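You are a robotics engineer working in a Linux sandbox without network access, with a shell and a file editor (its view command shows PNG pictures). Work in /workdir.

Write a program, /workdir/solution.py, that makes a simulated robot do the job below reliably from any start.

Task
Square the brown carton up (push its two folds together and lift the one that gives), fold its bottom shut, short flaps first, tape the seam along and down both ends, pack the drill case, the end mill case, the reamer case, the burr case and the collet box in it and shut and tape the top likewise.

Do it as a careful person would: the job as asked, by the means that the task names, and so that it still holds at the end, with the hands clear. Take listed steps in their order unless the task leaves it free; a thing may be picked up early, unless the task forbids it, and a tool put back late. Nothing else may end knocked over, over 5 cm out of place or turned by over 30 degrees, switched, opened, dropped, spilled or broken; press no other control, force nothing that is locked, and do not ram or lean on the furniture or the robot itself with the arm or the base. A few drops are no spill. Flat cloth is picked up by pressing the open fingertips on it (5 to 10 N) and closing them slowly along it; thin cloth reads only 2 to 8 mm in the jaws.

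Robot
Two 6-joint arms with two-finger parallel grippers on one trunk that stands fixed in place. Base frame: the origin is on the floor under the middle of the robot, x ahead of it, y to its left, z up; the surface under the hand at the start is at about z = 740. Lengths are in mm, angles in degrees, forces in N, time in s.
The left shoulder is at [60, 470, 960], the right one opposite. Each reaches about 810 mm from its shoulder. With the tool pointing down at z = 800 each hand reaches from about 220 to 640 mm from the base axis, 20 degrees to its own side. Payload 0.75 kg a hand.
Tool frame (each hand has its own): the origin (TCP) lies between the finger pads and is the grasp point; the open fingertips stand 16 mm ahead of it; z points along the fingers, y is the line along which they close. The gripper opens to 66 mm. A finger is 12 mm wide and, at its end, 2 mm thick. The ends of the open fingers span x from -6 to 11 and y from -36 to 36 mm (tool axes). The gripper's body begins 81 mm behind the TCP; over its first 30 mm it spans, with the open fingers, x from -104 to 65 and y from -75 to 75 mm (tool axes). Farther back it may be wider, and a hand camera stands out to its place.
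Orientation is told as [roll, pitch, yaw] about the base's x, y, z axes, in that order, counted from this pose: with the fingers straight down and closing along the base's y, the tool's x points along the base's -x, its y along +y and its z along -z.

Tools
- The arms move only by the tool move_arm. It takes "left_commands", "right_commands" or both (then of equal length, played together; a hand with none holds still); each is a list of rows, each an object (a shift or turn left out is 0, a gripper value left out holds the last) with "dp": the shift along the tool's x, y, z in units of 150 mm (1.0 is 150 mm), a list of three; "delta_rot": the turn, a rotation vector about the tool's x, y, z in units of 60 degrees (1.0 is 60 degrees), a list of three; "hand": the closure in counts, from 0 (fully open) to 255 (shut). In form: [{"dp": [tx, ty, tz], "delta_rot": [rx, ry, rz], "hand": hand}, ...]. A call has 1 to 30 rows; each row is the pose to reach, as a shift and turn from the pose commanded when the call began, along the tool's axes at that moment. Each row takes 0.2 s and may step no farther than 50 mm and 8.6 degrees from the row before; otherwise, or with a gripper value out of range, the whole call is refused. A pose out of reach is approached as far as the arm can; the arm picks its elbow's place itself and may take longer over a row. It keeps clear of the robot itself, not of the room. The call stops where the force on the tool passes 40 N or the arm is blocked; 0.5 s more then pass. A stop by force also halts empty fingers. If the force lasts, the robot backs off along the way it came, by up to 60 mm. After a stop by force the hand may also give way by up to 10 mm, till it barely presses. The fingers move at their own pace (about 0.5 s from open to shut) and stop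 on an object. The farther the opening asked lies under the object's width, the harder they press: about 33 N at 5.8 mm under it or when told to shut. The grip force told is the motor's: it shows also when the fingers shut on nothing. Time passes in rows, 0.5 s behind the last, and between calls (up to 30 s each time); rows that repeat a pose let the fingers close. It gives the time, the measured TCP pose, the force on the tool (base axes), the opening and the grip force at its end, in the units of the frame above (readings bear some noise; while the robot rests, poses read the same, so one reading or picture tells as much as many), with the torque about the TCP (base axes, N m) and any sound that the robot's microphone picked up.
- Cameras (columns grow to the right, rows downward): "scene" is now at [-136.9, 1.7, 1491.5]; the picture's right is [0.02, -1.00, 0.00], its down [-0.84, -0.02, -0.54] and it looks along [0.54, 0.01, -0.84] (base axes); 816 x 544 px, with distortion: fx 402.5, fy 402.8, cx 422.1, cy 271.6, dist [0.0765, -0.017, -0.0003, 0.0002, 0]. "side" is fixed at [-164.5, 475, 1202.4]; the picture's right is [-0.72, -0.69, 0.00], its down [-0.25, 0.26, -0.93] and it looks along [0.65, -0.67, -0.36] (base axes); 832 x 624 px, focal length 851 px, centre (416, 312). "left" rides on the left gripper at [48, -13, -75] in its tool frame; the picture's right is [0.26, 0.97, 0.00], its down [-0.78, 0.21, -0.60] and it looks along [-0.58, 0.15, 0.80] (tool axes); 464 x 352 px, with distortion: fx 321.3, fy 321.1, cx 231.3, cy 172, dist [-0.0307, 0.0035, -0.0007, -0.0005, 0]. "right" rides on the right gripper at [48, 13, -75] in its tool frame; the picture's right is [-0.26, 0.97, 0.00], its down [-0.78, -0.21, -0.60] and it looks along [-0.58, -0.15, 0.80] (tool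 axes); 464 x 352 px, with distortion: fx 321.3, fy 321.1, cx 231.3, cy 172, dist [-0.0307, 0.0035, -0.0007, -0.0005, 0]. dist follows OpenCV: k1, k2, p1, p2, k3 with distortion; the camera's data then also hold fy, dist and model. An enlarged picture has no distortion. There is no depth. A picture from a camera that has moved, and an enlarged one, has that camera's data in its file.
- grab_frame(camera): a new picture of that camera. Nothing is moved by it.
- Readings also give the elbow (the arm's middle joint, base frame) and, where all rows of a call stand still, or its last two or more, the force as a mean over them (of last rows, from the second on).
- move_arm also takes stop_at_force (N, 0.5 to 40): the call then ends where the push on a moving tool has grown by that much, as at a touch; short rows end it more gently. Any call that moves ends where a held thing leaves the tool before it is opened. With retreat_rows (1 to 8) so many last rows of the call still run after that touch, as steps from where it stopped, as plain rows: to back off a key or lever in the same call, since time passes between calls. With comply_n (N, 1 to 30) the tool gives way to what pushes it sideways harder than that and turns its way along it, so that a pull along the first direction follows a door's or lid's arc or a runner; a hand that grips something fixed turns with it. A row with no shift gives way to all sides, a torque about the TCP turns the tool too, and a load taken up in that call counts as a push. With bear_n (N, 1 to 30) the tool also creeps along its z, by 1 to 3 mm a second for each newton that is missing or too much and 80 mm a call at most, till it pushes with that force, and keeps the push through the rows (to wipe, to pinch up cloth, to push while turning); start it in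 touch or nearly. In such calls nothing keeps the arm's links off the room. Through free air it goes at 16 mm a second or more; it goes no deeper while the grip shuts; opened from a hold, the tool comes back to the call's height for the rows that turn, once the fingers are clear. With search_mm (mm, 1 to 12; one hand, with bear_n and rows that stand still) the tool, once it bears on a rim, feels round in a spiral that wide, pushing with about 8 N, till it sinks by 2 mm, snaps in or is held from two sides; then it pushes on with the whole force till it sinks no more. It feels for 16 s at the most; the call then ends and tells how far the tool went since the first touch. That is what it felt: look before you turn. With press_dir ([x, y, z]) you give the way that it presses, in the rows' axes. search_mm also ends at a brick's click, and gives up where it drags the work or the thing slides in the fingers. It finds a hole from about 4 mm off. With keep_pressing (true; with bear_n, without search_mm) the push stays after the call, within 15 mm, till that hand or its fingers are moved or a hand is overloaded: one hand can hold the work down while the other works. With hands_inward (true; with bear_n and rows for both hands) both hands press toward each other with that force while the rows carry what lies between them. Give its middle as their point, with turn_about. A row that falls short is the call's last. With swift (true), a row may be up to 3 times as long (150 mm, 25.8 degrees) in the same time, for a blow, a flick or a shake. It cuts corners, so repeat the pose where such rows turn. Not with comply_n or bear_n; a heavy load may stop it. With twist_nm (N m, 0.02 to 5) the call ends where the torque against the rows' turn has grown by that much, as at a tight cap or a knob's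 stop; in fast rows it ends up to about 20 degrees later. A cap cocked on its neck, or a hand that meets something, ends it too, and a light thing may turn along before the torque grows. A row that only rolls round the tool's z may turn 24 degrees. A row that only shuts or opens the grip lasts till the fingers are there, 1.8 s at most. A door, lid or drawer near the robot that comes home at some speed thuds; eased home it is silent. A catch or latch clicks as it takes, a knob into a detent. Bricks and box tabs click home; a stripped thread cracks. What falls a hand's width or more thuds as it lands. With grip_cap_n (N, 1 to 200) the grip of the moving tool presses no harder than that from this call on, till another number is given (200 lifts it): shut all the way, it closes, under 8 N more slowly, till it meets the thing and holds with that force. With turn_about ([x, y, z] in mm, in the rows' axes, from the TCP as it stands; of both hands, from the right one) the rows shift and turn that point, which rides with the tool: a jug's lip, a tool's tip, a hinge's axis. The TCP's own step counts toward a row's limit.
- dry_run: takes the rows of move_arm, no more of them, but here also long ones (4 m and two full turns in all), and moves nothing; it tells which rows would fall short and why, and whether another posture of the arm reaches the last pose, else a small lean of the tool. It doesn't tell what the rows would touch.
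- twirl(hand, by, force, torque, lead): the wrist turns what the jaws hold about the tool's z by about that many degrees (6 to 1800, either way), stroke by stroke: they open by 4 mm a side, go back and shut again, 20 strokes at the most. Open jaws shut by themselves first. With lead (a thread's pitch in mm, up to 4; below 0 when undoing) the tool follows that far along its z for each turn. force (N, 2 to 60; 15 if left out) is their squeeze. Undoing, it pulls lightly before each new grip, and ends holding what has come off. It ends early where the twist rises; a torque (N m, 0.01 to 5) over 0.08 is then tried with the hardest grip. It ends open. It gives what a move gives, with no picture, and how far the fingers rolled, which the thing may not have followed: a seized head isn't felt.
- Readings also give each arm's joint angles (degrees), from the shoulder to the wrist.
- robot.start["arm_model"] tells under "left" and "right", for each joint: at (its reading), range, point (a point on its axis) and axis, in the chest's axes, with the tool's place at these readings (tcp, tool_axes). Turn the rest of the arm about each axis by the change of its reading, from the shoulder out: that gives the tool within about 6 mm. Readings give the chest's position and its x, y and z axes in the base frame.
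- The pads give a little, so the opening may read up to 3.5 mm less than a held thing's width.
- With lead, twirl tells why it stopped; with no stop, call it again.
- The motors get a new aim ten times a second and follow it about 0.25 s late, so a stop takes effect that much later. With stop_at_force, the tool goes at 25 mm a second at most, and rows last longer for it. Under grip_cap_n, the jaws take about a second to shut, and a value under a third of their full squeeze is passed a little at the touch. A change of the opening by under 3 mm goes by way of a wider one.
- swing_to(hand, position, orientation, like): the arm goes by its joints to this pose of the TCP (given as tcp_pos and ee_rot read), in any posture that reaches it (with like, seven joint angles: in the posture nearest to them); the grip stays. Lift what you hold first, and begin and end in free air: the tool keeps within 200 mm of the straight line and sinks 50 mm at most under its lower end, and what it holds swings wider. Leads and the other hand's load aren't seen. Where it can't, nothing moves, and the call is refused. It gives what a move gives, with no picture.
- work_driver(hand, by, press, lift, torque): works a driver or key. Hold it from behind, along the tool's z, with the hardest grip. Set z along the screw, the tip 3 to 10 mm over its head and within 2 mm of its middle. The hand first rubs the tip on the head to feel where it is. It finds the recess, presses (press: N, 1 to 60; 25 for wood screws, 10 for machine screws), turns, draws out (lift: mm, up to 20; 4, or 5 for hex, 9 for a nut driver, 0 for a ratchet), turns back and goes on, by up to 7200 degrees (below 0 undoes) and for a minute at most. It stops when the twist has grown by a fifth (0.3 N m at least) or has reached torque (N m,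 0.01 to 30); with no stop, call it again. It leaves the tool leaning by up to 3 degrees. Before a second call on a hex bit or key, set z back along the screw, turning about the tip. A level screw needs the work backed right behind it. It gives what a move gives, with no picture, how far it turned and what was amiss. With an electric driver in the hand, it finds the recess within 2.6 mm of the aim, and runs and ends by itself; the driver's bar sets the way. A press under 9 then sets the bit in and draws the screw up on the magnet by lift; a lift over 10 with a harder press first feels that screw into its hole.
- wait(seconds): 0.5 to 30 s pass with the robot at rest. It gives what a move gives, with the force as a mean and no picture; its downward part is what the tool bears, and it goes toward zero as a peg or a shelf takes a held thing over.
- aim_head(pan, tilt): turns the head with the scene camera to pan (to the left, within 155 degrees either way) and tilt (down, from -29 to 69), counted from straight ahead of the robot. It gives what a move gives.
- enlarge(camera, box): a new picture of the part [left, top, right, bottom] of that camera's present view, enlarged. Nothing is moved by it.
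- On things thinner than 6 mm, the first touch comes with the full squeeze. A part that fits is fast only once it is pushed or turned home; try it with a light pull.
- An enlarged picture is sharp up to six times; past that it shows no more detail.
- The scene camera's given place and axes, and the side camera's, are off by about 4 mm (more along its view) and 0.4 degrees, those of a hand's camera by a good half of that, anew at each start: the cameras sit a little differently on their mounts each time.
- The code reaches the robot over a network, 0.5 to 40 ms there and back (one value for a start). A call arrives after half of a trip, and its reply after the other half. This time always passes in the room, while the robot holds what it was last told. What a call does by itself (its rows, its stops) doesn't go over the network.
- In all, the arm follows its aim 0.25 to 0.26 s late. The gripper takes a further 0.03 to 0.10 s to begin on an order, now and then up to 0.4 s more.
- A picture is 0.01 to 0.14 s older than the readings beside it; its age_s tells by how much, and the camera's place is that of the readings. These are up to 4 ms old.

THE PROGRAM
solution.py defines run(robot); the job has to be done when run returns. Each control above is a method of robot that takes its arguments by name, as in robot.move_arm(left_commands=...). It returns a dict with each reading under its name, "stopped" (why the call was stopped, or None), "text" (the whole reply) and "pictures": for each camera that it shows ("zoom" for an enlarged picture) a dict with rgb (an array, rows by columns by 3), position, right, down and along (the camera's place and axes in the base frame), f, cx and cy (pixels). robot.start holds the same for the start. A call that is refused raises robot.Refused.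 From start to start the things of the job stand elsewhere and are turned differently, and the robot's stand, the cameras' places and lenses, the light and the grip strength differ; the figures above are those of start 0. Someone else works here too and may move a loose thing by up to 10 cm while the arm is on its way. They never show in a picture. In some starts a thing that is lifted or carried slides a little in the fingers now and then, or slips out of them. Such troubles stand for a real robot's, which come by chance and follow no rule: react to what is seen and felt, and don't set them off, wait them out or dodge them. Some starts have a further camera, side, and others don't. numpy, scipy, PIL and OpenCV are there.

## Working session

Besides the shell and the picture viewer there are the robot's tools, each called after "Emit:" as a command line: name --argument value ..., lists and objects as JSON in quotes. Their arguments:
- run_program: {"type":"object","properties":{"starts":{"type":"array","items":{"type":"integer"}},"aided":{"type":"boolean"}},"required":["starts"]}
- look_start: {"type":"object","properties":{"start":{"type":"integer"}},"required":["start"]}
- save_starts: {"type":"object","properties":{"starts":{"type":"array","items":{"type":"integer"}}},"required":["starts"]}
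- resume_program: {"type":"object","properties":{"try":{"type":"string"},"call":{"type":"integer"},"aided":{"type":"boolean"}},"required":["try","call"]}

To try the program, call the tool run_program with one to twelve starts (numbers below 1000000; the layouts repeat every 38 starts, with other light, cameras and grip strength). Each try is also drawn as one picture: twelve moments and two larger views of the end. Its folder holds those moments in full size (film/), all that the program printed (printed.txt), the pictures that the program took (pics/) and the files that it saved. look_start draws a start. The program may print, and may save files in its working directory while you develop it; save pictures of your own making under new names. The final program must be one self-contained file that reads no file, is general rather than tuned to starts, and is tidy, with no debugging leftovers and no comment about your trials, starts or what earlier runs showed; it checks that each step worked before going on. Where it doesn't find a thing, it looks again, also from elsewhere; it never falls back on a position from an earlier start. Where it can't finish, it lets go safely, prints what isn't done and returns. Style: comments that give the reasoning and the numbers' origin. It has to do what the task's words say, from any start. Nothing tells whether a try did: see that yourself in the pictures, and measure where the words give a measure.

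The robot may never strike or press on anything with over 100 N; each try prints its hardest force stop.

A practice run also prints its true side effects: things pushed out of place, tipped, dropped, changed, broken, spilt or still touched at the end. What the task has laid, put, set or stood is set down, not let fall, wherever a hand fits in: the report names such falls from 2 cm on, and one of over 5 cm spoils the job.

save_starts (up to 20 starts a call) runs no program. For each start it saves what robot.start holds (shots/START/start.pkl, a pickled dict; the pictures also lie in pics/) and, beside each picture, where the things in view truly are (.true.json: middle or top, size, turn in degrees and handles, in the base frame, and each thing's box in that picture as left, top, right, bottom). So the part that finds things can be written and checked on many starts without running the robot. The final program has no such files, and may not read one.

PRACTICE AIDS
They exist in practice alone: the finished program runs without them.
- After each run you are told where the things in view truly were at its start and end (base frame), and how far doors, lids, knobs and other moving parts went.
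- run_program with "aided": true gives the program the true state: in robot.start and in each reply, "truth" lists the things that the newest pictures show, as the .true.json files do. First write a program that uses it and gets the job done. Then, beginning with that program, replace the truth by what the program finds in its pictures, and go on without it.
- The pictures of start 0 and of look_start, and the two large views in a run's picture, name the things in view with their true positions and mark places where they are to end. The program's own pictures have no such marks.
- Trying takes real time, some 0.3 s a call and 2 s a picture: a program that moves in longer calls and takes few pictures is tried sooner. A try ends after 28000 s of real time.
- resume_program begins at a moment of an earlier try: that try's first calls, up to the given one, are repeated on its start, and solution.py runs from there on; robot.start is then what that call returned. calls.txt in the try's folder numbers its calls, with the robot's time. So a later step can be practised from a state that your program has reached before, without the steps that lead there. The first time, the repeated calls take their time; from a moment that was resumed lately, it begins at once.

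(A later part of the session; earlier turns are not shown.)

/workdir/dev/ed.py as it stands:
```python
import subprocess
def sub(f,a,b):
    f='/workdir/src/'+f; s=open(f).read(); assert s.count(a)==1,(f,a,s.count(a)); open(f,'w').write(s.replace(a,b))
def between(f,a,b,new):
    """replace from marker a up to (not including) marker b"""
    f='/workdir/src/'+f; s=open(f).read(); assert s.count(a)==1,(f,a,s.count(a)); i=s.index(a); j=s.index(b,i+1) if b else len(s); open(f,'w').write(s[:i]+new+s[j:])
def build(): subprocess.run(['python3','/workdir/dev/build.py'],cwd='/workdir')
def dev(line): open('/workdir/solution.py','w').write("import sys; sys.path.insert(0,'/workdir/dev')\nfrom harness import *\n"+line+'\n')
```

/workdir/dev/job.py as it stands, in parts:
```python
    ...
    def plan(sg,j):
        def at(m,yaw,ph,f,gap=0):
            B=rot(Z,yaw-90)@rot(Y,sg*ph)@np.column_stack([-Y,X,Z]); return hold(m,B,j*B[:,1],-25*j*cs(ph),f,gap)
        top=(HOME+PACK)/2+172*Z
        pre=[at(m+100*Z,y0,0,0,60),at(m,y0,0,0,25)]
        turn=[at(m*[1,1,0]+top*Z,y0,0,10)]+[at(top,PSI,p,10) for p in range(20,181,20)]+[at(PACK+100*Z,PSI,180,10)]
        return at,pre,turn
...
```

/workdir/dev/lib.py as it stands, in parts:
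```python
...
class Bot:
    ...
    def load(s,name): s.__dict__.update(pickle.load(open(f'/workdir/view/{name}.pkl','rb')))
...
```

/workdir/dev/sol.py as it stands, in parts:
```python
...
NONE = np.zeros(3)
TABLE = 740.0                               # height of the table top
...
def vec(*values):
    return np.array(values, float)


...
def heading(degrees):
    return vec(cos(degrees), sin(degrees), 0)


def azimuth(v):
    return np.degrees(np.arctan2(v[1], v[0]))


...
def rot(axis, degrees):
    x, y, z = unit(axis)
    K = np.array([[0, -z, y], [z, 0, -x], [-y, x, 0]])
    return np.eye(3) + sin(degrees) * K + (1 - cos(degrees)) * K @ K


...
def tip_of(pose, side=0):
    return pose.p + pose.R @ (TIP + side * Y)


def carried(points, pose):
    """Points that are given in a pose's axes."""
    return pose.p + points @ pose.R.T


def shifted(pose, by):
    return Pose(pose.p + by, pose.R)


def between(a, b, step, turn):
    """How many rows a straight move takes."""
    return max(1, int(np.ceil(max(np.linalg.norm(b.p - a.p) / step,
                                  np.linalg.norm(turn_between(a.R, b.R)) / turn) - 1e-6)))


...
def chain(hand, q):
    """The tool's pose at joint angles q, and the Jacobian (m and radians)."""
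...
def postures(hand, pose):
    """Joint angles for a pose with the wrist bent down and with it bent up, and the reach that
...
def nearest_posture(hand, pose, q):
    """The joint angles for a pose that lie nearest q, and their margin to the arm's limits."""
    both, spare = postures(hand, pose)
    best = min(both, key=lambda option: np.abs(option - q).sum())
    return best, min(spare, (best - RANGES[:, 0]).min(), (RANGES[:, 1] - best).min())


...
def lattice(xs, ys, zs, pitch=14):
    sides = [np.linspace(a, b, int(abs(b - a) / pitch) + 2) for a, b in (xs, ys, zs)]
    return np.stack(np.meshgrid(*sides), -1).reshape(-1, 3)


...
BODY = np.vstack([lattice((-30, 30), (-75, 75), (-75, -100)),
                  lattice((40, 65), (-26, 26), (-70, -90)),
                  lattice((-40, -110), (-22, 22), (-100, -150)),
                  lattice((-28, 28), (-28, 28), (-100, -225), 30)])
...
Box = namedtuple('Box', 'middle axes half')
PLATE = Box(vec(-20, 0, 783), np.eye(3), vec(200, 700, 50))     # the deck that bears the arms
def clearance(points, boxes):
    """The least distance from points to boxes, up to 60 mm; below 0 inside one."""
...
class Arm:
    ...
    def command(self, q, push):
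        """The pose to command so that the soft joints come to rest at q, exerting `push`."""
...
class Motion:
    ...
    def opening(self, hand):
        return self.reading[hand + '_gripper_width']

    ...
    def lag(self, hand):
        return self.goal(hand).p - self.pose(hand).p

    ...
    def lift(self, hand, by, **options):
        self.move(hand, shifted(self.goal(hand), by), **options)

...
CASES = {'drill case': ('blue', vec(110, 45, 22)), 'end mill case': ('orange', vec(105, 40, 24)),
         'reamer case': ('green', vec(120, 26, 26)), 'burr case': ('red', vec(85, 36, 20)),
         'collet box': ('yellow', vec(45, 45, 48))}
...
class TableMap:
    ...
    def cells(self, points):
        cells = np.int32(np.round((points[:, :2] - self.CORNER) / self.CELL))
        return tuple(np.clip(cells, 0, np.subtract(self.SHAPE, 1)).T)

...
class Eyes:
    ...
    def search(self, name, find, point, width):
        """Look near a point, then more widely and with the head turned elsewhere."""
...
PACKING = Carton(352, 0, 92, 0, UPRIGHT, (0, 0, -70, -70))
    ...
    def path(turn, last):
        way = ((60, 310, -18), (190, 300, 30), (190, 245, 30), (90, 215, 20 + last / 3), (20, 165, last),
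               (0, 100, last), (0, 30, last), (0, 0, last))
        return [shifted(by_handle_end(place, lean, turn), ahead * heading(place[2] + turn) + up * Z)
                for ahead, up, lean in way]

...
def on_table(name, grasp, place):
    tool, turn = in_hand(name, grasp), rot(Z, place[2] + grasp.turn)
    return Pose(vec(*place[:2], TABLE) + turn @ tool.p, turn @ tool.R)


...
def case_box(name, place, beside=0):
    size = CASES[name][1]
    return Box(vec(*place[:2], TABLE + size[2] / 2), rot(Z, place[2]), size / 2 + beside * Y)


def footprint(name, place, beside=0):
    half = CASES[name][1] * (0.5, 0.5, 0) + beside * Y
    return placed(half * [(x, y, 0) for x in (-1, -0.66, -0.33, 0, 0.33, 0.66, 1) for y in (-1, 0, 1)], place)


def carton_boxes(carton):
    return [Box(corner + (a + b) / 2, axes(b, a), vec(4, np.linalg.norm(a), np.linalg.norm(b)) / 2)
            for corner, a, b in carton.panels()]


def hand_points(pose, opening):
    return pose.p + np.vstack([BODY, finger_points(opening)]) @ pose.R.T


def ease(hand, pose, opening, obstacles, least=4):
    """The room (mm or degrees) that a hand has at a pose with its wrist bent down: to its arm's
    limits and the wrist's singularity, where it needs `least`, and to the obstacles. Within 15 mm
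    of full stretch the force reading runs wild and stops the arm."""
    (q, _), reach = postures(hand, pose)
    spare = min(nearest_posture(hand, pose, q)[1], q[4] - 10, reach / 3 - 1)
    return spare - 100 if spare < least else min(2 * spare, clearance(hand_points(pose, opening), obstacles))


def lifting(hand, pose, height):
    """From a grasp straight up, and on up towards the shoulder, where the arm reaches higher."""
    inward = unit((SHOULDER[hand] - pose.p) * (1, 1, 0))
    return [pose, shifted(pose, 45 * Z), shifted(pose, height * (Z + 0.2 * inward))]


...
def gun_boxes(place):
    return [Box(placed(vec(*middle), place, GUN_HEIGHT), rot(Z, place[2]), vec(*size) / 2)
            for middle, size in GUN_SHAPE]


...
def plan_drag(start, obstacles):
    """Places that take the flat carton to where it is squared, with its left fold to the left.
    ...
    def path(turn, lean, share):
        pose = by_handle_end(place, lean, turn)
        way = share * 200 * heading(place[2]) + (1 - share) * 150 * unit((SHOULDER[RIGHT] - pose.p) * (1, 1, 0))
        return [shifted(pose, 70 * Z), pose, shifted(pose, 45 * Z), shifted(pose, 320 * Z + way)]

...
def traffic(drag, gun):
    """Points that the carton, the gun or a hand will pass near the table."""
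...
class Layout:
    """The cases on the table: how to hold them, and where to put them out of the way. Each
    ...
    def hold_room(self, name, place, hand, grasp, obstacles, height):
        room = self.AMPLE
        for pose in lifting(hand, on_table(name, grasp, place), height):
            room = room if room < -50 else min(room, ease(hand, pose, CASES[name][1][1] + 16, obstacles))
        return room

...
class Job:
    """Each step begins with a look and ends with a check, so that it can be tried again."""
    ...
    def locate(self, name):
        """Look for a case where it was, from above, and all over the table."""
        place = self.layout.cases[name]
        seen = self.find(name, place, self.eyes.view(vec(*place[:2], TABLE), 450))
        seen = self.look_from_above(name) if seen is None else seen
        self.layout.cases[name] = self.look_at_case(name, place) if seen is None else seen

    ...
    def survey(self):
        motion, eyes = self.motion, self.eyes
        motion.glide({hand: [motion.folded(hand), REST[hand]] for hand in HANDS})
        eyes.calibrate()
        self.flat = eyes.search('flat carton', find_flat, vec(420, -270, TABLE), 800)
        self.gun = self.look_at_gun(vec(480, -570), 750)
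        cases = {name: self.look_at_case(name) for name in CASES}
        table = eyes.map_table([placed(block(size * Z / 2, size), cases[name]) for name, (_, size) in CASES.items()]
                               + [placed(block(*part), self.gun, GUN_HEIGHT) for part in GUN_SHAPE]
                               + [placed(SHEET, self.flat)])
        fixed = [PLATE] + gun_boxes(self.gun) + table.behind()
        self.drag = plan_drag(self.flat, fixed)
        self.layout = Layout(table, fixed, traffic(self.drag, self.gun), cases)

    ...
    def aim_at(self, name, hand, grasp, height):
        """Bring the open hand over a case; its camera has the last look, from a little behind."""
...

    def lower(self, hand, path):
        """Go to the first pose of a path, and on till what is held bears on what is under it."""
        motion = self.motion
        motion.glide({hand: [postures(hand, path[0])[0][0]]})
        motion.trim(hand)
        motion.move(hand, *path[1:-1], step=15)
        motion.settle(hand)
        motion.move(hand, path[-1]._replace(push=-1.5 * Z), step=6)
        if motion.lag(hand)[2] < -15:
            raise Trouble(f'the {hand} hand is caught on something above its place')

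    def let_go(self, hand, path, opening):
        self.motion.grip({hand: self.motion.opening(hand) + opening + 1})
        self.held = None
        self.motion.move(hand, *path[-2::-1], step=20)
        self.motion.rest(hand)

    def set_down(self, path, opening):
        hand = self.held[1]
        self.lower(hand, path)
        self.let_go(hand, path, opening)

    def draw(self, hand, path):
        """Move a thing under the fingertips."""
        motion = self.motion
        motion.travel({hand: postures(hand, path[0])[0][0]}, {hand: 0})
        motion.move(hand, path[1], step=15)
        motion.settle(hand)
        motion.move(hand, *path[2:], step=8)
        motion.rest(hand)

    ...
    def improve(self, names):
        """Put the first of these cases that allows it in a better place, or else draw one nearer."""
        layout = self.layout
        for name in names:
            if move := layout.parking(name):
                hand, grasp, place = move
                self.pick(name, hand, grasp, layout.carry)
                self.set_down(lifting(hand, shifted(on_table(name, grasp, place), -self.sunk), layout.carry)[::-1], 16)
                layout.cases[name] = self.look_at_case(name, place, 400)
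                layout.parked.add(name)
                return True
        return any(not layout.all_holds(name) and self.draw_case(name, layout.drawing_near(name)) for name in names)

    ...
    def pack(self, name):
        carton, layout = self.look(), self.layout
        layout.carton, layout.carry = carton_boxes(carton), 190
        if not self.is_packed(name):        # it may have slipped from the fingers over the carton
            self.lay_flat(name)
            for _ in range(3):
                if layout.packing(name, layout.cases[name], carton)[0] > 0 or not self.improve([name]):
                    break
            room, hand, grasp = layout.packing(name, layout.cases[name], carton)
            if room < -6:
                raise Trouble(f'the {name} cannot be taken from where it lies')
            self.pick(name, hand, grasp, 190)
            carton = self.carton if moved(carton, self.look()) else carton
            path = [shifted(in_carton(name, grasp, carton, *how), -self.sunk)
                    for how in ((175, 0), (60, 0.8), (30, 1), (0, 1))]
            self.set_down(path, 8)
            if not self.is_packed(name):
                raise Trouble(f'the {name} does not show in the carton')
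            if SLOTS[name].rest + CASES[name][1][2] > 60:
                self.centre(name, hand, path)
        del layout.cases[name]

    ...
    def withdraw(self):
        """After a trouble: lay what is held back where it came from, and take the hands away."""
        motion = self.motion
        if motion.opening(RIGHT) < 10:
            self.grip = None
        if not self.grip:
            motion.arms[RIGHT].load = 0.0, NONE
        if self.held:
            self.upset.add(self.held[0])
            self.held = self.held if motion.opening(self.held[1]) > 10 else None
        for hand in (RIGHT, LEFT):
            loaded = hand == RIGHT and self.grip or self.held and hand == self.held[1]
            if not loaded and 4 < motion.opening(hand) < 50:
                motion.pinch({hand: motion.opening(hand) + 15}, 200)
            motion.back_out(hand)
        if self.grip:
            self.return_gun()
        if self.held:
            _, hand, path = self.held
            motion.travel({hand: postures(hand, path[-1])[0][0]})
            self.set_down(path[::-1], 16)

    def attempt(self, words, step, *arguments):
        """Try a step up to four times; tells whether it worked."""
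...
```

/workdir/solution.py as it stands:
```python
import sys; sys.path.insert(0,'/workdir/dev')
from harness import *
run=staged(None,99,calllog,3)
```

```bash
cd /workdir/dev; python3 - <<'EOF'
from ed import *
sub('g_job.py','''    def lower(self, hand, path):
        """Go to the first pose of a path, and on till what is held bears on what is under it."""
''','''    def lower(self, hand, path, leeway=15):
        """Go to the first pose of a path, and on till what is held bears on what is under it, which
        may be `leeway` before the path's end."""
''')
sub('g_job.py','if motion.lag(hand)[2] < -15:','if motion.lag(hand)[2] < -leeway:')
between('g_job.py','    def set_down(self, path, opening):','    def draw(self','''    def set_down(self, path):
        """Put the held case on the table. It may have slid by the 30 mm that the fingers cover."""
        hand = self.held[1]
        self.lower(hand, path, 35)
        self.let_go(hand, path, 16)

''')
sub('g_job.py','layout.carry)[::-1], 16)','layout.carry)[::-1])')
sub('g_job.py','self.set_down(path[::-1], 16)','self.set_down(path[::-1])')
sub('g_job.py','''            self.set_down(path, 8)
''','''            self.lower(hand, path)
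            self.let_go(hand, path, 8)
''')
sub('f_plan.py','''        room = self.AMPLE
        for pose in lifting(hand, on_table(name, grasp, place), height):
''','''        """From where the fingers feel for the table to the top of the lift."""
        room, held = self.AMPLE, on_table(name, grasp, place)
        for pose in [shifted(held, (TABLE - tip_of(held)[2]) * Z)] + lifting(hand, held, height)[1:]:
''')
sub('e_paths.py','''    of full stretch the force reading runs wild and stops the arm."""''','''    of full stretch the force reading runs wild and stops the arm, and now and then up to 30."""''')
sub('e_paths.py','''    return spare - 100 if spare < least else min(2 * spare, clearance(hand_points(pose, opening), obstacles))''','''    if spare < least:
        return spare - 100
    return min(2 * spare, 4 + reach / 5, clearance(hand_points(pose, opening), obstacles))''')
sub('g_job.py','''        fixed = [PLATE] + gun_boxes(self.gun) + table.behind()
''','''        deck = PLATE._replace(half=PLATE.half + 10)     # the robot keeps its own distance from it
        fixed = [deck] + gun_boxes(self.gun) + table.behind()
''')
build()
EOF
cat > simc.py <<'EOF'
"""offline kinematic run of the case handling"""
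from tv import *
import re,io,contextlib,traceback
from multiprocessing import Pool
DECK=PLATE._replace(half=PLATE.half+10)
class W: pass
def run1(a):
    run,seed=a; rng=np.random.default_rng(seed); t0=time.process_time()
    job=pickle.load(open(f'../runs/{run}/ck0.pkl','rb'))[2]; L0=job.layout; m=job.motion
    for k,v in dict(grip=None,taped=False,held=None,sunk=NONE,upset=set(),carton=None).items(): setattr(job,k,v)
    for arm in m.arms.values(): arm.guessed=False; arm.load=(0.0,NONE)
    behind=L0.table.behind(); fixed=[DECK]+gun_boxes(job.gun)+behind
    L=job.layout=Layout(L0.table,fixed,traffic(plan_drag(job.flat,fixed),job.gun),{k:vec(*v[:3],0) for k,v in L0.cases.items()})
    true={k:v.copy() for k,v in L.cases.items()}; w=W(); w.held={}; w.packed=set(); w.worst={}; w.log=[]
    w.carton=[Box(vec(*job.flat[:2],740),rot(Z,job.flat[2]),vec(175,123,10))]
    w.target=list(CASES)[rng.integers(5)] if seed else None; w.cur=None; m.reading=dict(m.reading)
    def note(k,v,ctx):
        if v<w.worst.get(k,(99,))[0]: w.worst[k]=(v,ctx)
    def send(rows,jaws=None,**o):
        ctx=(w.cur or '')[:4]+':'+'>'.join(f.name for f in traceback.extract_stack() if f.filename.endswith('sol.py') and f.name not in('attempt','follow','move'))[-34:]
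        for h,rs in rows.items():
            arm=m.arms[h]; op=m.opening(h)
            if jaws and h in jaws and jaws[h]>op: op=min(66,jaws[h])
            for q,push in rs:
                arm.sent=arm.command(q,push); p=chain(h,q)[0]
                c=clearance(carried(BODY,arm.sent),[PLATE]); note('plate',c,ctx); note('reach',postures(h,p)[1]-12,ctx)
                pts=hand_points(p,op); oth=[case_box(n,v) for n,v in true.items() if n!=w.cur and n not in w.packed]
                note('hand-case',clearance(pts,oth),ctx); note('hand-carton',clearance(pts,w.carton),ctx); note('hand-fixed',clearance(pts,gun_boxes(job.gun)+behind),ctx)
                if h in w.held:
                    n,P,R=w.held[h]; s=CASES[n][1]; cp=carried(P+lattice((-s[0]/2,s[0]/2),(-s[1]/2,s[1]/2),(0,s[2]))@R.T,p)
                    note('case-case',clearance(cp,oth),ctx); note('case-carton',clearance(cp,w.carton),ctx); note('case-fixed',clearance(cp,[PLATE]+gun_boxes(job.gun)+behind),ctx)
            low=hand_points(p,op)[:,2].min()
            if low<TABLE: q=nearest_posture(h,shifted(p,(TABLE-low)*Z),q)[0]
            m.reading[h+'_joint angles']=np.insert(q-arm.zero,2,0)
            if jaws and h in jaws:
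                op=min(66,jaws[h])
                if h in w.held and op>CASES[w.held[h][0]][1][1]:
                    n,P,R=w.held.pop(h); c=carried(P,p); true[n]=vec(*c[:2],azimuth((p.R@R)[:,0]),0)
                    if job.carton and np.hypot(*(c-job.carton.rim)[:2])<70: w.packed.add(n)
                    w.log.append(f'{n[0]}{h[0].upper()}>'+('box' if n in w.packed else '%d,%d'%tuple(c[:2])))
                elif op==0 and w.cur and np.hypot(*(tip_of(p)-true[w.cur][:3])[:2])<35 and tip_of(p)[2]<775:
                    v=true[w.cur]; w.held[h]=(w.cur,p.R.T@(vec(*v[:2],TABLE)-p.p),p.R.T@rot(Z,v[2]))
                m.reading[h+'_gripper_width']=CASES[w.held[h][0]][1][1] if h in w.held else op
    m.send=send
    def act(name,**k):
        h=k['hand']; m.reading[h+'_joint angles']=np.insert(m.arms[h].q-m.arms[h].zero,2,0)
    m.act=act
    see=lambda n,*a,**k: true[n]+rng.normal(0,1,4)*(2,2,1,0)
    job.find=see; job.look_at_case=see; job.eyes.view=job.eyes.hand_view=lambda *a:None
    job.is_packed=lambda n:n in w.packed; job.centre=lambda *a:None; job.look=lambda **k:job.carton
    def aim(n,*a):
        w.cur=n; Job.aim_at(job,n,*a)
        if n==w.target and (job.carton or rng.random()<.6):
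            w.target=None
            for _ in range(200):
                v=true[n]+np.r_[rng.uniform(70,100)*heading(rng.uniform(0,360))[:2],rng.uniform(-15,15),0]; f=footprint(n,v)
                if L.table.table[L.table.cells(f)].all() and f[:,0].min()>205 and clearance(f+5*Z,[case_box(k,x) for k,x in true.items() if k!=n and k not in w.packed]+w.carton+gun_boxes(job.gun))>12 and not(job.carton and np.abs((vec(*v[:2],0)-job.carton.rim)@rot(Z,job.carton.yaw))[:2].max()<100):
                    true[n]=v; w.log.append(f'MOVED {n[0]} %d,%d,%d'%tuple(v[:3])); break
    job.aim_at=aim
    def drawc(n,plan):
        w.cur=n
        if plan:
            job.draw(*plan); d=tip_of(plan[1][3])-tip_of(plan[1][2]); true[n]=true[n]+np.r_[0.9*d,0]; w.log.append(f'DRAW {n[0]}{plan[0][0]}'); job.locate(n)
        return bool(plan)
    job.draw_case=drawc
    out=io.StringIO()
    with contextlib.redirect_stdout(out):
        try:
            ok=job.attempt('room',job.clear_table)
            if ok:
                job.carton=PACKING._replace(x=PACKING.x+rng.normal(0,3),y=rng.normal(0,4),yaw=92+rng.normal(0,1.5)); w.carton=carton_boxes(job.carton); w.log.append('|')
                ok=all(job.attempt(n,job.pack,n) for n in CASES)
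        except Exception: ok=False; print(traceback.format_exc()[-400:])
    tr=[l for l in dict.fromkeys(out.getvalue().splitlines()) if '(0 mm)' not in l]
    bad=' '.join(f'{k}={v[0]:.0f}@{v[1]}' for k,v in w.worst.items() if v[0]<(3 if k=='plate' else 0))
    return f"{'ok  ' if ok else 'FAIL'} {run} {seed} {time.process_time()-t0:.0f}s {' '.join(w.log)}"+(f'\n      BAD {bad}' if bad else '')+''.join('\n      '+l for l in tr)
def runs():
    R={}
    for f in sorted(glob.glob('../runs/*/ck0.pkl')): R[int(re.search(r'start(\d+)',f).group(1))%38]=f.split('/')[2]
    return R
if __name__=='__main__':
    seeds=[int(s) for s in sys.argv[1:] if s.isdigit()]; names=[s for s in sys.argv[1:] if not s.isdigit()]
    jobs=[(r,s) for s in seeds for r in names] if names else [(r,s and s*100+k) for s in seeds for k,r in sorted(runs().items())]
    for r in Pool(2).imap(run1,jobs): print(r,flush=True)
EOF
export OMP_NUM_THREADS=1 OPENBLAS_NUM_THREADS=1; time python3 simc.py 0 112_start140 112_start141 112_start142 112_start127
```

```text
ok   112_start140 0 6s dL>587,311 cL>514,340 bL>438,295 | dL>box eL>box rL>box bL>box cL>box
      BAD hand-case=-2@dril:pack>pick
ok   112_start141 0 9s bL>558,312 eL>559,204 rL>394,235 cL>470,189 | dL>box eL>box rL>box bL>box cL>box
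ok   112_start142 0 10s eL>544,162 bL>289,175 cL>469,188 dR>589,-610 rR>483,-579 | dR>box eL>box rR>box bL>box cL>box
      BAD hand-fixed=-10@dril:table>improve>set_down>lower>glide
ok   112_start127 0 7s eL>515,312 bL>515,206 dL>438,309 | dL>box eL>box rL>box bL>box cL>box
real	0m16.841s
user	0m32.357s
sys	0m0.160s
```

```bash
cd /workdir/dev; export OMP_NUM_THREADS=1 OPENBLAS_NUM_THREADS=1; cp sol.py ../solution.py; awk 'length>120' sol.py | wc -l; nohup python3 simc.py 0 1 2 3 4 5 6 > simc1.txt 2>&1 &
```

```text
0
```

Emit:
run_program --starts '[143,144,145,146,147,148,149,150]'

```text
start 143: the program ran to its end; ended at 1246 s after 616 calls; force stops 0; side effects: none; picture: runs/113_start143/film.png
truly, at the start (base frame, mm): brown carton middle [382.0, -247.0, 742.0], turned -58.0 degrees; drill case middle [355.0, -1.0, 751.0], turned -150.0 degrees; brown carton inside top [346.0, -269.0, 818.0], turned -58.0 degrees; end mill case middle [579.0, 192.0, 752.0], turned 93.0 degrees; reamer case middle [368.0, 128.0, 753.0], turned 159.0 degrees; burr case middle [661.0, -106.0, 750.0], turned -14.0 degrees; collet box middle [529.0, 42.0, 764.0], turned -144.0 degrees; brown carton left bottom flap middle [299.0, -269.0, 748.0], turned to 0.0 degrees (shut 90.0, open 0.0); brown carton front bottom flap middle [308.0, -293.0, 742.0], turned to 0.0 degrees (shut 90.0, open 0.0); brown carton back bottom flap middle [388.0, -420.0, 751.0], turned to 0.0 degrees (shut 90.0, open 0.0); brown carton left wall middle [368.0, -226.0, 748.0], turned to 2.0 degrees (shut 90.0, open 0.0); brown carton back wall middle [461.0, -374.0, 751.0], turned to 178.0 degrees (shut 90.0, open 0.0); brown carton left top flap middle [438.0, -182.0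, 748.0], turned to 0.0 degrees (shut 90.0, open 0.0); brown carton front top flap middle [455.0, -201.0, 742.0], turned to 0.0 degrees (shut 90.0, open 0.0); brown carton back top flap middle [534.0, -329.0, 751.0], turned to 0.0 degrees (shut 90.0, open 0.0); brown carton right top flap middle [544.0, -352.0, 744.0], turned to -0.0 degrees (shut 90.0, open 0.0)
truly, at the end (base frame, mm): brown carton middle [451.0, -38.0, 790.0], turned -40.0 degrees; drill case middle [445.0, -128.0, 758.0], turned 51.0 degrees; brown carton inside top [401.0, -97.0, 748.0], turned -40.0 degrees; end mill case middle [365.0, -50.0, 759.0], turned -130.0 degrees; reamer case middle [407.0, -88.0, 756.0], turned -128.0 degrees; burr case middle [393.0, -120.0, 779.0], turned -129.0 degrees; collet box middle [428.0, -64.0, 793.0], turned 51.0 degrees; brown carton back top flap middle [380.0, -130.0, 838.0], turned to 90.0 degrees (shut 90.0, open 0.0); brown carton right top flap middle [451.0, -141.0, 834.0], turned to 90.1 degrees (shut 90.0, open 0.0); blue tape gun middle [541.0, -591.0, 769.0], turned 26.0 degrees; brown carton back wall middle [356.0, -160.0, 790.0], turned to 92.0 degrees (shut 90.0, open 0.0); brown carton right wall middle [481.0, -164.0, 790.0], turned to 88.0 degrees (shut 90.0, open 0.0)
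truly, parts that move: brown carton left bottom flap turns from 90 (shut) to 0 (open) degrees: 0 at the start, 0 to 160.8 on the way, 89.7 at the end; brown carton front bottom flap turns from 90 (shut) to 0 (open) degrees: 0 at the start, -0.2 to 90.5 on the way, 90 at the end; brown carton back bottom flap turns from 90 (shut) to 0 (open) degrees: 0 at the start, -0.8 to 90.5 on the way, 90 at the end; brown carton left wall turns from 90 (shut) to 0 (open) degrees: 2 at the start, 2 to 99.3 on the way, 88 at the end; brown carton back wall turns from 90 (shut) to 0 (open) degrees: 178 at the start, 80.7 to 178 on the way, 92 at the end; brown carton left top flap turns from 90 (shut) to 0 (open) degrees: 0 at the start, 0 to 145.2 on the way, 90 at the end; brown carton front top flap turns from 90 (shut) to 0 (open) degrees: 0 at the start, -121.8 to 90.3 on the way, 90.3 at the end; brown carton back top flap turns from 90 (shut) to 0 (open) degrees: 0 at the start, -127.5 to 90.3 on the way, 90 at the end
Trying to pack the end mill case: stopped in row 9 (left hand): the held thing left the tool; the commanded pose is now the measured one.
The carton is packed and sealed.

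start 144: the program ran to its end; ended at 1378 s after 652 calls; force stops 1, the hardest at 40 N; side effects: none; picture: runs/113_start144/film.png
truly, at the start (base frame, mm): brown carton middle [346.0, -267.0, 742.0], turned 1.0 degrees; drill case middle [545.0, 26.0, 751.0], turned 30.0 degrees; brown carton inside top [346.0, -309.0, 818.0], turned 1.0 degrees; end mill case middle [364.0, 46.0, 752.0], turned 153.0 degrees; reamer case middle [518.0, -73.0, 753.0], turned -15.0 degrees; burr case middle [362.0, 187.0, 750.0], turned 131.0 degrees; collet box middle [491.0, 140.0, 764.0], turned -107.0 degrees; brown carton left wall middle [321.0, -268.0, 748.0], turned to 2.0 degrees (shut 90.0, open 0.0); brown carton left bottom flap middle [322.0, -350.0, 748.0], turned to 0.0 degrees (shut 90.0, open 0.0); brown carton front bottom flap middle [347.0, -354.0, 742.0], turned to 0.0 degrees (shut 90.0, open 0.0); brown carton left top flap middle [319.0, -185.0, 748.0], turned to 0.0 degrees (shut 90.0, open 0.0); brown carton front top flap middle [345.0, -181.0, 742.0], turned to 0.0 degrees (shut 90.0, open 0.0); brown carton back wall middle [496.0, -265.0, 751.0], turned to 178.0 degrees (shut 90.0, open 0.0); brown carton back bottom flap middle [497.0, -352.0, 751.0], turned to 0.0 degrees (shut 90.0, open 0.0); brown carton back top flap middle [494.0, -179.0, 751.0], turned to 0.0 degrees (shut 90.0, open 0.0); brown carton right bottom flap middle [522.0, -347.0, 744.0], turned to -0.0 degrees (shut 90.0, open 0.0)
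truly, at the end (base frame, mm): brown carton middle [453.0, -41.0, 790.0], turned -41.0 degrees; drill case middle [453.0, -132.0, 758.0], turned 51.0 degrees; brown carton inside top [403.0, -99.0, 748.0], turned -41.0 degrees; end mill case middle [367.0, -61.0, 759.0], turned -128.0 degrees; reamer case middle [402.0, -99.0, 756.0], turned 49.0 degrees; burr case middle [387.0, -117.0, 779.0], turned -127.0 degrees; collet box middle [433.0, -64.0, 793.0], turned 49.0 degrees; blue tape gun middle [465.0, -567.0, 769.0], turned 0.0 degrees; brown carton back top flap middle [381.0, -131.0, 838.0], turned to 90.1 degrees (shut 90.0, open 0.0); brown carton right top flap middle [452.0, -143.0, 834.0], turned to 90.1 degrees (shut 90.0, open 0.0); brown carton back wall middle [357.0, -160.0, 790.0], turned to 92.1 degrees (shut 90.0, open 0.0); brown carton right wall middle [482.0, -167.0, 790.0], turned to 87.9 degrees (shut 90.0, open 0.0)
truly, parts that move: brown carton left wall turns from 90 (shut) to 0 (open) degrees: 2 at the start, 2 to 96.9 on the way, 87.9 at the end; brown carton left bottom flap turns from 90 (shut) to 0 (open) degrees: 0 at the start, 0 to 160.3 on the way, 89.7 at the end; brown carton front bottom flap turns from 90 (shut) to 0 (open) degrees: 0 at the start, -0.1 to 90.5 on the way, 90 at the end; brown carton left top flap turns from 90 (shut) to 0 (open) degrees: 0 at the start, 0 to 145.2 on the way, 90 at the end; brown carton front top flap turns from 90 (shut) to 0 (open) degrees: 0 at the start, -120 to 90.3 on the way, 90.3 at the end; brown carton back wall turns from 90 (shut) to 0 (open) degrees: 178 at the start, 83.1 to 178 on the way, 92.1 at the end; brown carton back bottom flap turns from 90 (shut) to 0 (open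) degrees: 0 at the start, -1.5 to 90.4 on the way, 90 at the end; brown carton back top flap turns from 90 (shut) to 0 (open) degrees: 0 at the start, -121.6 to 90.3 on the way, 90.1 at the end
Trying to make room: stopped in row 6 (right hand): the force on the tool passed its limit at 40 N (the readings are from after the stop); the commanded pose is now the measured one.
The carton is packed and sealed.

start 145: the program ran to its end; ended at 1252 s after 606 calls; force stops 0; side effects: none; picture: runs/113_start145/film.png
truly, at the start (base frame, mm): brown carton middle [433.0, -295.0, 742.0], turned -98.0 degrees; drill case middle [343.0, -20.0, 751.0], turned -21.0 degrees; brown carton inside top [391.0, -289.0, 818.0], turned -98.0 degrees; end mill case middle [351.0, 104.0, 752.0], turned -65.0 degrees; reamer case middle [366.0, -99.0, 753.0], turned 10.0 degrees; burr case middle [487.0, -29.0, 750.0], turned 33.0 degrees; collet box middle [534.0, 110.0, 764.0], turned -96.0 degrees; brown carton left wall middle [436.0, -270.0, 748.0], turned to 2.0 degrees (shut 90.0, open 0.0); brown carton left bottom flap middle [355.0, -258.0, 748.0], turned to 0.0 degrees (shut 90.0, open 0.0); brown carton front bottom flap middle [347.0, -283.0, 742.0], turned to 0.0 degrees (shut 90.0, open 0.0); brown carton back wall middle [411.0, -443.0, 751.0], turned to 178.0 degrees (shut 90.0, open 0.0); brown carton left top flap middle [518.0, -282.0, 748.0], turned to 0.0 degrees (shut 90.0, open 0.0); brown carton front top flap middle [518.0, -307.0, 742.0], turned to 0.0 degrees (shut 90.0, open 0.0); brown carton back bottom flap middle [326.0, -431.0, 751.0], turned to 0.0 degrees (shut 90.0, open 0.0); brown carton back top flap middle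 [497.0, -456.0, 751.0], turned to 0.0 degrees (shut 90.0, open 0.0); brown carton right bottom flap middle [326.0, -457.0, 744.0], turned to -0.0 degrees (shut 90.0, open 0.0)
truly, at the end (base frame, mm): brown carton middle [459.0, -37.0, 790.0], turned -40.0 degrees; drill case middle [464.0, -126.0, 758.0], turned 54.0 degrees; brown carton inside top [410.0, -96.0, 748.0], turned -40.0 degrees; end mill case middle [369.0, -60.0, 759.0], turned 53.0 degrees; reamer case middle [412.0, -86.0, 756.0], turned 47.0 degrees; burr case middle [408.0, -133.0, 764.0], turned -129.0 degrees; collet box middle [439.0, -61.0, 793.0], turned -129.0 degrees; brown carton back top flap middle [389.0, -130.0, 838.0], turned to 90.1 degrees (shut 90.0, open 0.0); brown carton right top flap middle [460.0, -140.0, 834.0], turned to 90.1 degrees (shut 90.0, open 0.0); brown carton back wall middle [365.0, -159.0, 790.0], turned to 92.3 degrees (shut 90.0, open 0.0); blue tape gun middle [411.0, -680.0, 769.0], turned 10.0 degrees; brown carton right wall middle [490.0, -163.0, 790.0], turned to 87.7 degrees (shut 90.0, open 0.0)
truly, parts that move: brown carton left wall turns from 90 (shut) to 0 (open) degrees: 2 at the start, 2 to 97 on the way, 87.7 at the end; brown carton left bottom flap turns from 90 (shut) to 0 (open) degrees: 0 at the start, 0 to 161 on the way, 89.7 at the end; brown carton front bottom flap turns from 90 (shut) to 0 (open) degrees: 0 at the start, -0.4 to 90.4 on the way, 90 at the end; brown carton back wall turns from 90 (shut) to 0 (open) degrees: 178 at the start, 83 to 178 on the way, 92.3 at the end; brown carton left top flap turns from 90 (shut) to 0 (open) degrees: 0 at the start, 0 to 145.2 on the way, 90 at the end; brown carton front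 top flap turns from 90 (shut) to 0 (open) degrees: 0 at the start, -124 to 90.3 on the way, 90.3 at the end; brown carton back bottom flap turns from 90 (shut) to 0 (open) degrees: 0 at the start, -1.5 to 90.5 on the way, 90 at the end; brown carton back top flap turns from 90 (shut) to 0 (open) degrees: 0 at the start, -127.3 to 90.3 on the way, 90.1 at the end
The carton is packed and sealed.

start 146: the program ran to its end; ended at 1279 s after 626 calls; force stops 0; side effects: none; picture: runs/113_start146/film.png
truly, at the start (base frame, mm): brown carton middle [456.0, -259.0, 742.0], turned -106.0 degrees; drill case middle [329.0, -58.0, 751.0], turned -77.0 degrees; brown carton inside top [416.0, -248.0, 818.0], turned -106.0 degrees; end mill case middle [413.0, 179.0, 752.0], turned 83.0 degrees; reamer case middle [626.0, -161.0, 753.0], turned -66.0 degrees; burr case middle [564.0, 140.0, 750.0], turned -120.0 degrees; collet box middle [546.0, -20.0, 764.0], turned 43.0 degrees; brown carton left bottom flap middle [384.0, -213.0, 748.0], turned to 0.0 degrees (shut 90.0, open 0.0); brown carton front bottom flap middle [373.0, -236.0, 742.0], turned to 0.0 degrees (shut 90.0, open 0.0); brown carton left wall middle [463.0, -235.0, 748.0], turned to 2.0 degrees (shut 90.0, open 0.0); brown carton back bottom flap middle [332.0, -380.0, 751.0], turned to 0.0 degrees (shut 90.0, open 0.0); brown carton back wall middle [415.0, -404.0, 751.0], turned to 178.0 degrees (shut 90.0, open 0.0); brown carton right bottom flap middle [329.0, -405.0, 744.0], turned to -0.0 degrees (shut 90.0, open 0.0); brown carton left top flap middle [542.0, -258.0, 748.0], turned to 0.0 degrees (shut 90.0, open 0.0); brown carton front top flap middle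 [539.0, -283.0, 742.0], turned to 0.0 degrees (shut 90.0, open 0.0); brown carton back top flap middle [498.0, -427.0, 751.0], turned to 0.0 degrees (shut 90.0, open 0.0)
truly, at the end (base frame, mm): brown carton middle [453.0, -39.0, 790.0], turned -42.0 degrees; drill case middle [449.0, -132.0, 758.0], turned 50.0 degrees; brown carton inside top [402.0, -96.0, 748.0], turned -42.0 degrees; end mill case middle [367.0, -53.0, 759.0], turned -132.0 degrees; reamer case middle [410.0, -95.0, 756.0], turned -129.0 degrees; burr case middle [388.0, -116.0, 779.0], turned 51.0 degrees; collet box middle [433.0, -64.0, 793.0], turned 48.0 degrees; brown carton right top flap middle [450.0, -142.0, 834.0], turned to 90.0 degrees (shut 90.0, open 0.0); brown carton back top flap middle [380.0, -129.0, 838.0], turned to 90.2 degrees (shut 90.0, open 0.0); blue tape gun middle [542.0, -594.0, 769.0], turned 21.0 degrees; brown carton back wall middle [355.0, -157.0, 790.0], turned to 92.4 degrees (shut 90.0, open 0.0); brown carton right wall middle [480.0, -166.0, 790.0], turned to 87.6 degrees (shut 90.0, open 0.0)
truly, parts that move: brown carton left bottom flap turns from 90 (shut) to 0 (open) degrees: 0 at the start, 0 to 159.7 on the way, 89.7 at the end; brown carton front bottom flap turns from 90 (shut) to 0 (open) degrees: 0 at the start, -0.1 to 90.4 on the way, 90 at the end; brown carton left wall turns from 90 (shut) to 0 (open) degrees: 2 at the start, 2 to 98.2 on the way, 87.6 at the end; brown carton back bottom flap turns from 90 (shut) to 0 (open) degrees: 0 at the start, -1.5 to 90.4 on the way, 90 at the end; brown carton back wall turns from 90 (shut) to 0 (open) degrees: 178 at the start, 81.8 to 178 on the way, 92.4 at the end; brown carton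 right bottom flap turns from 90 (shut) to 0 (open) degrees: -0 at the start, -0 to 161.4 on the way, 89.7 at the end; brown carton left top flap turns from 90 (shut) to 0 (open) degrees: 0 at the start, 0 to 145.2 on the way, 90 at the end; brown carton front top flap turns from 90 (shut) to 0 (open) degrees: 0 at the start, -118.8 to 90.3 on the way, 90.3 at the end
The carton is packed and sealed.

start 147: the program ran to its end; ended at 1125 s after 555 calls; force stops 0; side effects: none; picture: runs/113_start147/film.png
truly, at the start (base frame, mm): brown carton middle [350.0, -165.0, 742.0], turned -72.0 degrees; drill case middle [524.0, 59.0, 751.0], turned -10.0 degrees; brown carton inside top [310.0, -178.0, 818.0], turned -72.0 degrees; end mill case middle [353.0, 167.0, 752.0], turned -166.0 degrees; reamer case middle [464.0, 309.0, 753.0], turned -147.0 degrees; burr case middle [465.0, 164.0, 750.0], turned -108.0 degrees; collet box middle [617.0, 144.0, 764.0], turned -49.0 degrees; brown carton left wall middle [343.0, -141.0, 748.0], turned to 2.0 degrees (shut 90.0, open 0.0); brown carton left top flap middle [421.0, -116.0, 748.0], turned to 0.0 degrees (shut 90.0, open 0.0); brown carton front top flap middle [432.0, -139.0, 742.0], turned to 0.0 degrees (shut 90.0, open 0.0); brown carton left bottom flap middle [264.0, -166.0, 748.0], turned to 0.0 degrees (shut 90.0, open 0.0); brown carton back wall middle [396.0, -308.0, 751.0], turned to 178.0 degrees (shut 90.0, open 0.0); brown carton front bottom flap middle [268.0, -192.0, 742.0], turned to 0.0 degrees (shut 90.0, open 0.0); brown carton back top flap middle [478.0, -281.0, 751.0], turned to 0.0 degrees (shut 90.0, open 0.0); brown carton back bottom flap middle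 [314.0, -334.0, 751.0], turned to 0.0 degrees (shut 90.0, open 0.0); blue tape gun middle [486.0, -517.0, 769.0], turned 17.0 degrees
truly, at the end (base frame, mm): brown carton middle [450.0, -42.0, 790.0], turned -39.0 degrees; drill case middle [447.0, -131.0, 758.0], turned 51.0 degrees; brown carton inside top [402.0, -102.0, 748.0], turned -39.0 degrees; end mill case middle [363.0, -55.0, 759.0], turned 51.0 degrees; reamer case middle [406.0, -93.0, 756.0], turned -128.0 degrees; burr case middle [383.0, -119.0, 779.0], turned -128.0 degrees; collet box middle [433.0, -60.0, 793.0], turned 51.0 degrees; blue tape gun middle [489.0, -513.0, 769.0], turned 17.0 degrees; brown carton back top flap middle [376.0, -130.0, 838.0], turned to 90.1 degrees (shut 90.0, open 0.0); brown carton right top flap middle [451.0, -141.0, 834.0], turned to 90.0 degrees (shut 90.0, open 0.0); brown carton back wall middle [352.0, -160.0, 790.0], turned to 89.4 degrees (shut 90.0, open 0.0); brown carton right wall middle [480.0, -166.0, 790.0], turned to 90.6 degrees (shut 90.0, open 0.0)
truly, parts that move: brown carton left wall turns from 90 (shut) to 0 (open) degrees: 2 at the start, 2 to 99 on the way, 90.6 at the end; brown carton left top flap turns from 90 (shut) to 0 (open) degrees: 0 at the start, 0 to 145.2 on the way, 90 at the end; brown carton front top flap turns from 90 (shut) to 0 (open) degrees: 0 at the start, -124.3 to 90.3 on the way, 90.3 at the end; brown carton left bottom flap turns from 90 (shut) to 0 (open) degrees: 0 at the start, 0 to 161.3 on the way, 89.7 at the end; brown carton back wall turns from 90 (shut) to 0 (open) degrees: 178 at the start, 81 to 178 on the way, 89.4 at the end; brown carton front bottom flap turns from 90 (shut) to 0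 (open) degrees: 0 at the start, -0.2 to 90.6 on the way, 90 at the end; brown carton back top flap turns from 90 (shut) to 0 (open) degrees: 0 at the start, -127.9 to 90.3 on the way, 90.1 at the end; brown carton back bottom flap turns from 90 (shut) to 0 (open) degrees: 0 at the start, 0 to 90.6 on the way, 90 at the end
Trying to make room: stopped in row 8 (left hand): the held thing left the tool; the commanded pose is now the measured one.
The carton is packed and sealed.

start 148: the program ran to its end; ended at 1177 s after 577 calls; force stops 0; side effects: none; picture: runs/113_start148/film.png
truly, at the start (base frame, mm): brown carton middle [416.0, -64.0, 742.0], turned -77.0 degrees; drill case middle [472.0, 144.0, 751.0], turned -87.0 degrees; brown carton inside top [375.0, -73.0, 818.0], turned -77.0 degrees; end mill case middle [502.0, 323.0, 752.0], turned -127.0 degrees; reamer case middle [638.0, 231.0, 753.0], turned 14.0 degrees; burr case middle [320.0, 191.0, 750.0], turned -66.0 degrees; collet box middle [614.0, 320.0, 764.0], turned -37.0 degrees; brown carton left bottom flap middle [330.0, -58.0, 748.0], turned to 0.0 degrees (shut 90.0, open 0.0); brown carton front bottom flap middle [332.0, -83.0, 742.0], turned to 0.0 degrees (shut 90.0, open 0.0); brown carton left wall middle [411.0, -39.0, 748.0], turned to 2.0 degrees (shut 90.0, open 0.0); brown carton back bottom flap middle [366.0, -229.0, 751.0], turned to 0.0 degrees (shut 90.0, open 0.0); brown carton back wall middle [450.0, -210.0, 751.0], turned to 178.0 degrees (shut 90.0, open 0.0); brown carton left top flap middle [491.0, -21.0, 748.0], turned to 0.0 degrees (shut 90.0, open 0.0); brown carton front top flap middle [500.0, -44.0, 742.0], turned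 to 0.0 degrees (shut 90.0, open 0.0); brown carton back top flap middle [534.0, -190.0, 751.0], turned to 0.0 degrees (shut 90.0, open 0.0)
truly, at the end (base frame, mm): brown carton middle [449.0, -42.0, 790.0], turned -40.0 degrees; drill case middle [446.0, -125.0, 758.0], turned 50.0 degrees; brown carton inside top [400.0, -101.0, 748.0], turned -40.0 degrees; end mill case middle [368.0, -54.0, 759.0], turned -131.0 degrees; reamer case middle [399.0, -98.0, 756.0], turned -128.0 degrees; burr case middle [384.0, -121.0, 779.0], turned -128.0 degrees; collet box middle [435.0, -63.0, 793.0], turned 50.0 degrees; blue tape gun middle [557.0, -467.0, 769.0], turned 6.0 degrees; brown carton back top flap middle [377.0, -132.0, 838.0], turned to 90.1 degrees (shut 90.0, open 0.0); brown carton right top flap middle [450.0, -143.0, 834.0], turned to 90.0 degrees (shut 90.0, open 0.0); brown carton back wall middle [353.0, -161.0, 790.0], turned to 91.1 degrees (shut 90.0, open 0.0); brown carton right wall middle [479.0, -167.0, 790.0], turned to 88.9 degrees (shut 90.0, open 0.0)
truly, parts that move: brown carton left bottom flap turns from 90 (shut) to 0 (open) degrees: 0 at the start, 0 to 160.3 on the way, 89.7 at the end; brown carton front bottom flap turns from 90 (shut) to 0 (open) degrees: 0 at the start, -0.2 to 90.5 on the way, 90 at the end; brown carton left wall turns from 90 (shut) to 0 (open) degrees: 2 at the start, 2 to 97.5 on the way, 88.9 at the end; brown carton back bottom flap turns from 90 (shut) to 0 (open) degrees: 0 at the start, -1.5 to 90.5 on the way, 90 at the end; brown carton back wall turns from 90 (shut) to 0 (open) degrees: 178 at the start, 82.5 to 178 on the way, 91.1 at the end; brown carton left top flap turns from 90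 (shut) to 0 (open) degrees: 0 at the start, 0 to 145.2 on the way, 90 at the end; brown carton front top flap turns from 90 (shut) to 0 (open) degrees: 0 at the start, -121 to 90.3 on the way, 90.3 at the end; brown carton back top flap turns from 90 (shut) to 0 (open) degrees: 0 at the start, -123.2 to 90.3 on the way, 90.1 at the end
Trying to pack the end mill case: stopped in row 11 (left hand): the held thing left the tool; the commanded pose is now the measured one.
The carton is packed and sealed.

start 149: the program ran to its end; ended at 1193 s after 586 calls; force stops 0; side effects: none; picture: runs/113_start149/film.png
truly, at the start (base frame, mm): brown carton middle [467.0, -72.0, 742.0], turned -70.0 degrees; drill case middle [454.0, 86.0, 751.0], turned 175.0 degrees; brown carton inside top [427.0, -86.0, 818.0], turned -70.0 degrees; end mill case middle [429.0, 177.0, 752.0], turned -156.0 degrees; reamer case middle [623.0, 63.0, 753.0], turned 169.0 degrees; burr case middle [584.0, 307.0, 750.0], turned 173.0 degrees; collet box middle [306.0, 149.0, 764.0], turned -135.0 degrees; brown carton left bottom flap middle [381.0, -76.0, 748.0], turned to 0.0 degrees (shut 90.0, open 0.0); brown carton left wall middle [458.0, -48.0, 748.0], turned to 2.0 degrees (shut 90.0, open 0.0); brown carton front bottom flap middle [386.0, -101.0, 742.0], turned to 0.0 degrees (shut 90.0, open 0.0); brown carton left top flap middle [536.0, -20.0, 748.0], turned to 0.0 degrees (shut 90.0, open 0.0); brown carton front top flap middle [548.0, -42.0, 742.0], turned to 0.0 degrees (shut 90.0, open 0.0); brown carton back bottom flap middle [437.0, -242.0, 751.0], turned to 0.0 degrees (shut 90.0, open 0.0); brown carton right bottom flap middle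 [449.0, -265.0, 744.0], turned to -0.0 degrees (shut 90.0, open 0.0); brown carton back wall middle [518.0, -213.0, 751.0], turned to 178.0 degrees (shut 90.0, open 0.0); brown carton right wall middle [527.0, -236.0, 744.0], turned to 2.0 degrees (shut 90.0, open 0.0)
truly, at the end (base frame, mm): brown carton middle [445.0, -46.0, 790.0], turned -40.0 degrees; drill case middle [439.0, -133.0, 758.0], turned 52.0 degrees; brown carton inside top [396.0, -105.0, 748.0], turned -40.0 degrees; end mill case middle [353.0, -67.0, 759.0], turned -129.0 degrees; reamer case middle [395.0, -103.0, 756.0], turned -128.0 degrees; burr case middle [378.0, -121.0, 779.0], turned -131.0 degrees; collet box middle [423.0, -71.0, 793.0], turned 50.0 degrees; blue tape gun middle [492.0, -564.0, 769.0], turned 32.0 degrees; brown carton back top flap middle [371.0, -134.0, 838.0], turned to 90.2 degrees (shut 90.0, open 0.0); brown carton right top flap middle [445.0, -145.0, 834.0], turned to 90.1 degrees (shut 90.0, open 0.0); brown carton back wall middle [347.0, -164.0, 790.0], turned to 89.7 degrees (shut 90.0, open 0.0); brown carton right wall middle [474.0, -170.0, 790.0], turned to 90.3 degrees (shut 90.0, open 0.0)
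truly, parts that move: brown carton left bottom flap turns from 90 (shut) to 0 (open) degrees: 0 at the start, 0 to 162 on the way, 89.7 at the end; brown carton left wall turns from 90 (shut) to 0 (open) degrees: 2 at the start, 2 to 97.3 on the way, 90.3 at the end; brown carton front bottom flap turns from 90 (shut) to 0 (open) degrees: 0 at the start, -0.2 to 90.6 on the way, 90 at the end; brown carton left top flap turns from 90 (shut) to 0 (open) degrees: 0 at the start, 0 to 145.2 on the way, 90 at the end; brown carton front top flap turns from 90 (shut) to 0 (open) degrees: 0 at the start, -126.5 to 90.3 on the way, 90.3 at the end; brown carton back bottom flap turns from 90 (shut) to 0 (open) degrees: 0 at the start, -1.5 to 90.6 on the way, 90 at the end; brown carton right bottom flap turns from 90 (shut) to 0 (open) degrees: -0 at the start, -0 to 163.2 on the way, 89.7 at the end; brown carton back wall turns from 90 (shut) to 0 (open) degrees: 178 at the start, 82.7 to 178 on the way, 89.7 at the end
The carton is packed and sealed.

start 150: the program ran to its end; ended at 1328 s after 640 calls; force stops 0; side effects: none; picture: runs/113_start150/film.png
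truly, at the start (base frame, mm): brown carton middle [458.0, -350.0, 742.0], turned 16.0 degrees; drill case middle [452.0, -78.0, 751.0], turned 126.0 degrees; brown carton inside top [470.0, -391.0, 818.0], turned 16.0 degrees; end mill case middle [599.0, 113.0, 752.0], turned -76.0 degrees; reamer case middle [488.0, 90.0, 753.0], turned 146.0 degrees; burr case middle [330.0, 1.0, 750.0], turned -1.0 degrees; collet box middle [316.0, -109.0, 764.0], turned -152.0 degrees; brown carton left wall middle [434.0, -357.0, 748.0], turned to 2.0 degrees (shut 90.0, open 0.0); brown carton left top flap middle [412.0, -278.0, 748.0], turned to 0.0 degrees (shut 90.0, open 0.0); brown carton front top flap middle [435.0, -267.0, 742.0], turned to 0.0 degrees (shut 90.0, open 0.0); brown carton left bottom flap middle [457.0, -436.0, 748.0], turned to 0.0 degrees (shut 90.0, open 0.0); brown carton front bottom flap middle [482.0, -433.0, 742.0], turned to 0.0 degrees (shut 90.0, open 0.0); brown carton back wall middle [603.0, -310.0, 751.0], turned to 178.0 degrees (shut 90.0, open 0.0); brown carton back top flap middle [580.0, -227.0, 751.0], turned to 0.0 degrees (shut 90.0, open 0.0); blue tape gun middle [455.0, -646.0, 769.0], turned 8.0 degrees; brown carton back bottom flap middle [626.0, -393.0, 751.0], turned to 0.0 degrees (shut 90.0, open 0.0)
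truly, at the end (base frame, mm): brown carton middle [446.0, -36.0, 790.0], turned -39.0 degrees; drill case middle [443.0, -123.0, 758.0], turned -127.0 degrees; brown carton inside top [397.0, -95.0, 748.0], turned -39.0 degrees; end mill case middle [359.0, -59.0, 759.0], turned 51.0 degrees; reamer case middle [398.0, -94.0, 756.0], turned -128.0 degrees; burr case middle [381.0, -114.0, 779.0], turned -129.0 degrees; collet box middle [428.0, -61.0, 793.0], turned 50.0 degrees; brown carton back top flap middle [375.0, -128.0, 838.0], turned to 90.1 degrees (shut 90.0, open 0.0); brown carton right top flap middle [447.0, -138.0, 834.0], turned to 90.1 degrees (shut 90.0, open 0.0); blue tape gun middle [459.0, -643.0, 769.0], turned 7.0 degrees; brown carton back wall middle [351.0, -157.0, 790.0], turned to 91.7 degrees (shut 90.0, open 0.0); brown carton right wall middle [477.0, -161.0, 790.0], turned to 88.3 degrees (shut 90.0, open 0.0)
truly, parts that move: brown carton left wall turns from 90 (shut) to 0 (open) degrees: 2 at the start, 2 to 99 on the way, 88.3 at the end; brown carton left top flap turns from 90 (shut) to 0 (open) degrees: 0 at the start, 0 to 145.2 on the way, 90 at the end; brown carton front top flap turns from 90 (shut) to 0 (open) degrees: 0 at the start, -122.8 to 90.3 on the way, 90.3 at the end; brown carton left bottom flap turns from 90 (shut) to 0 (open) degrees: 0 at the start, 0 to 161.6 on the way, 89.7 at the end; brown carton front bottom flap turns from 90 (shut) to 0 (open) degrees: 0 at the start, -0.5 to 90.5 on the way, 90 at the end; brown carton back wall turns from 90 (shut) to 0 (open) degrees: 178 at the start, 81 to 178 on the way, 91.7 at the end; brown carton back top flap turns from 90 (shut) to 0 (open) degrees: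 0 at the start, -129.6 to 90.3 on the way, 90.1 at the end; brown carton back bottom flap turns from 90 (shut) to 0 (open) degrees: 0 at the start, -1.5 to 90.5 on the way, 90 at the end
Trying to make room: the collet box is not squarely in the jaws (0.0 mm).
The carton is packed and sealed.
```

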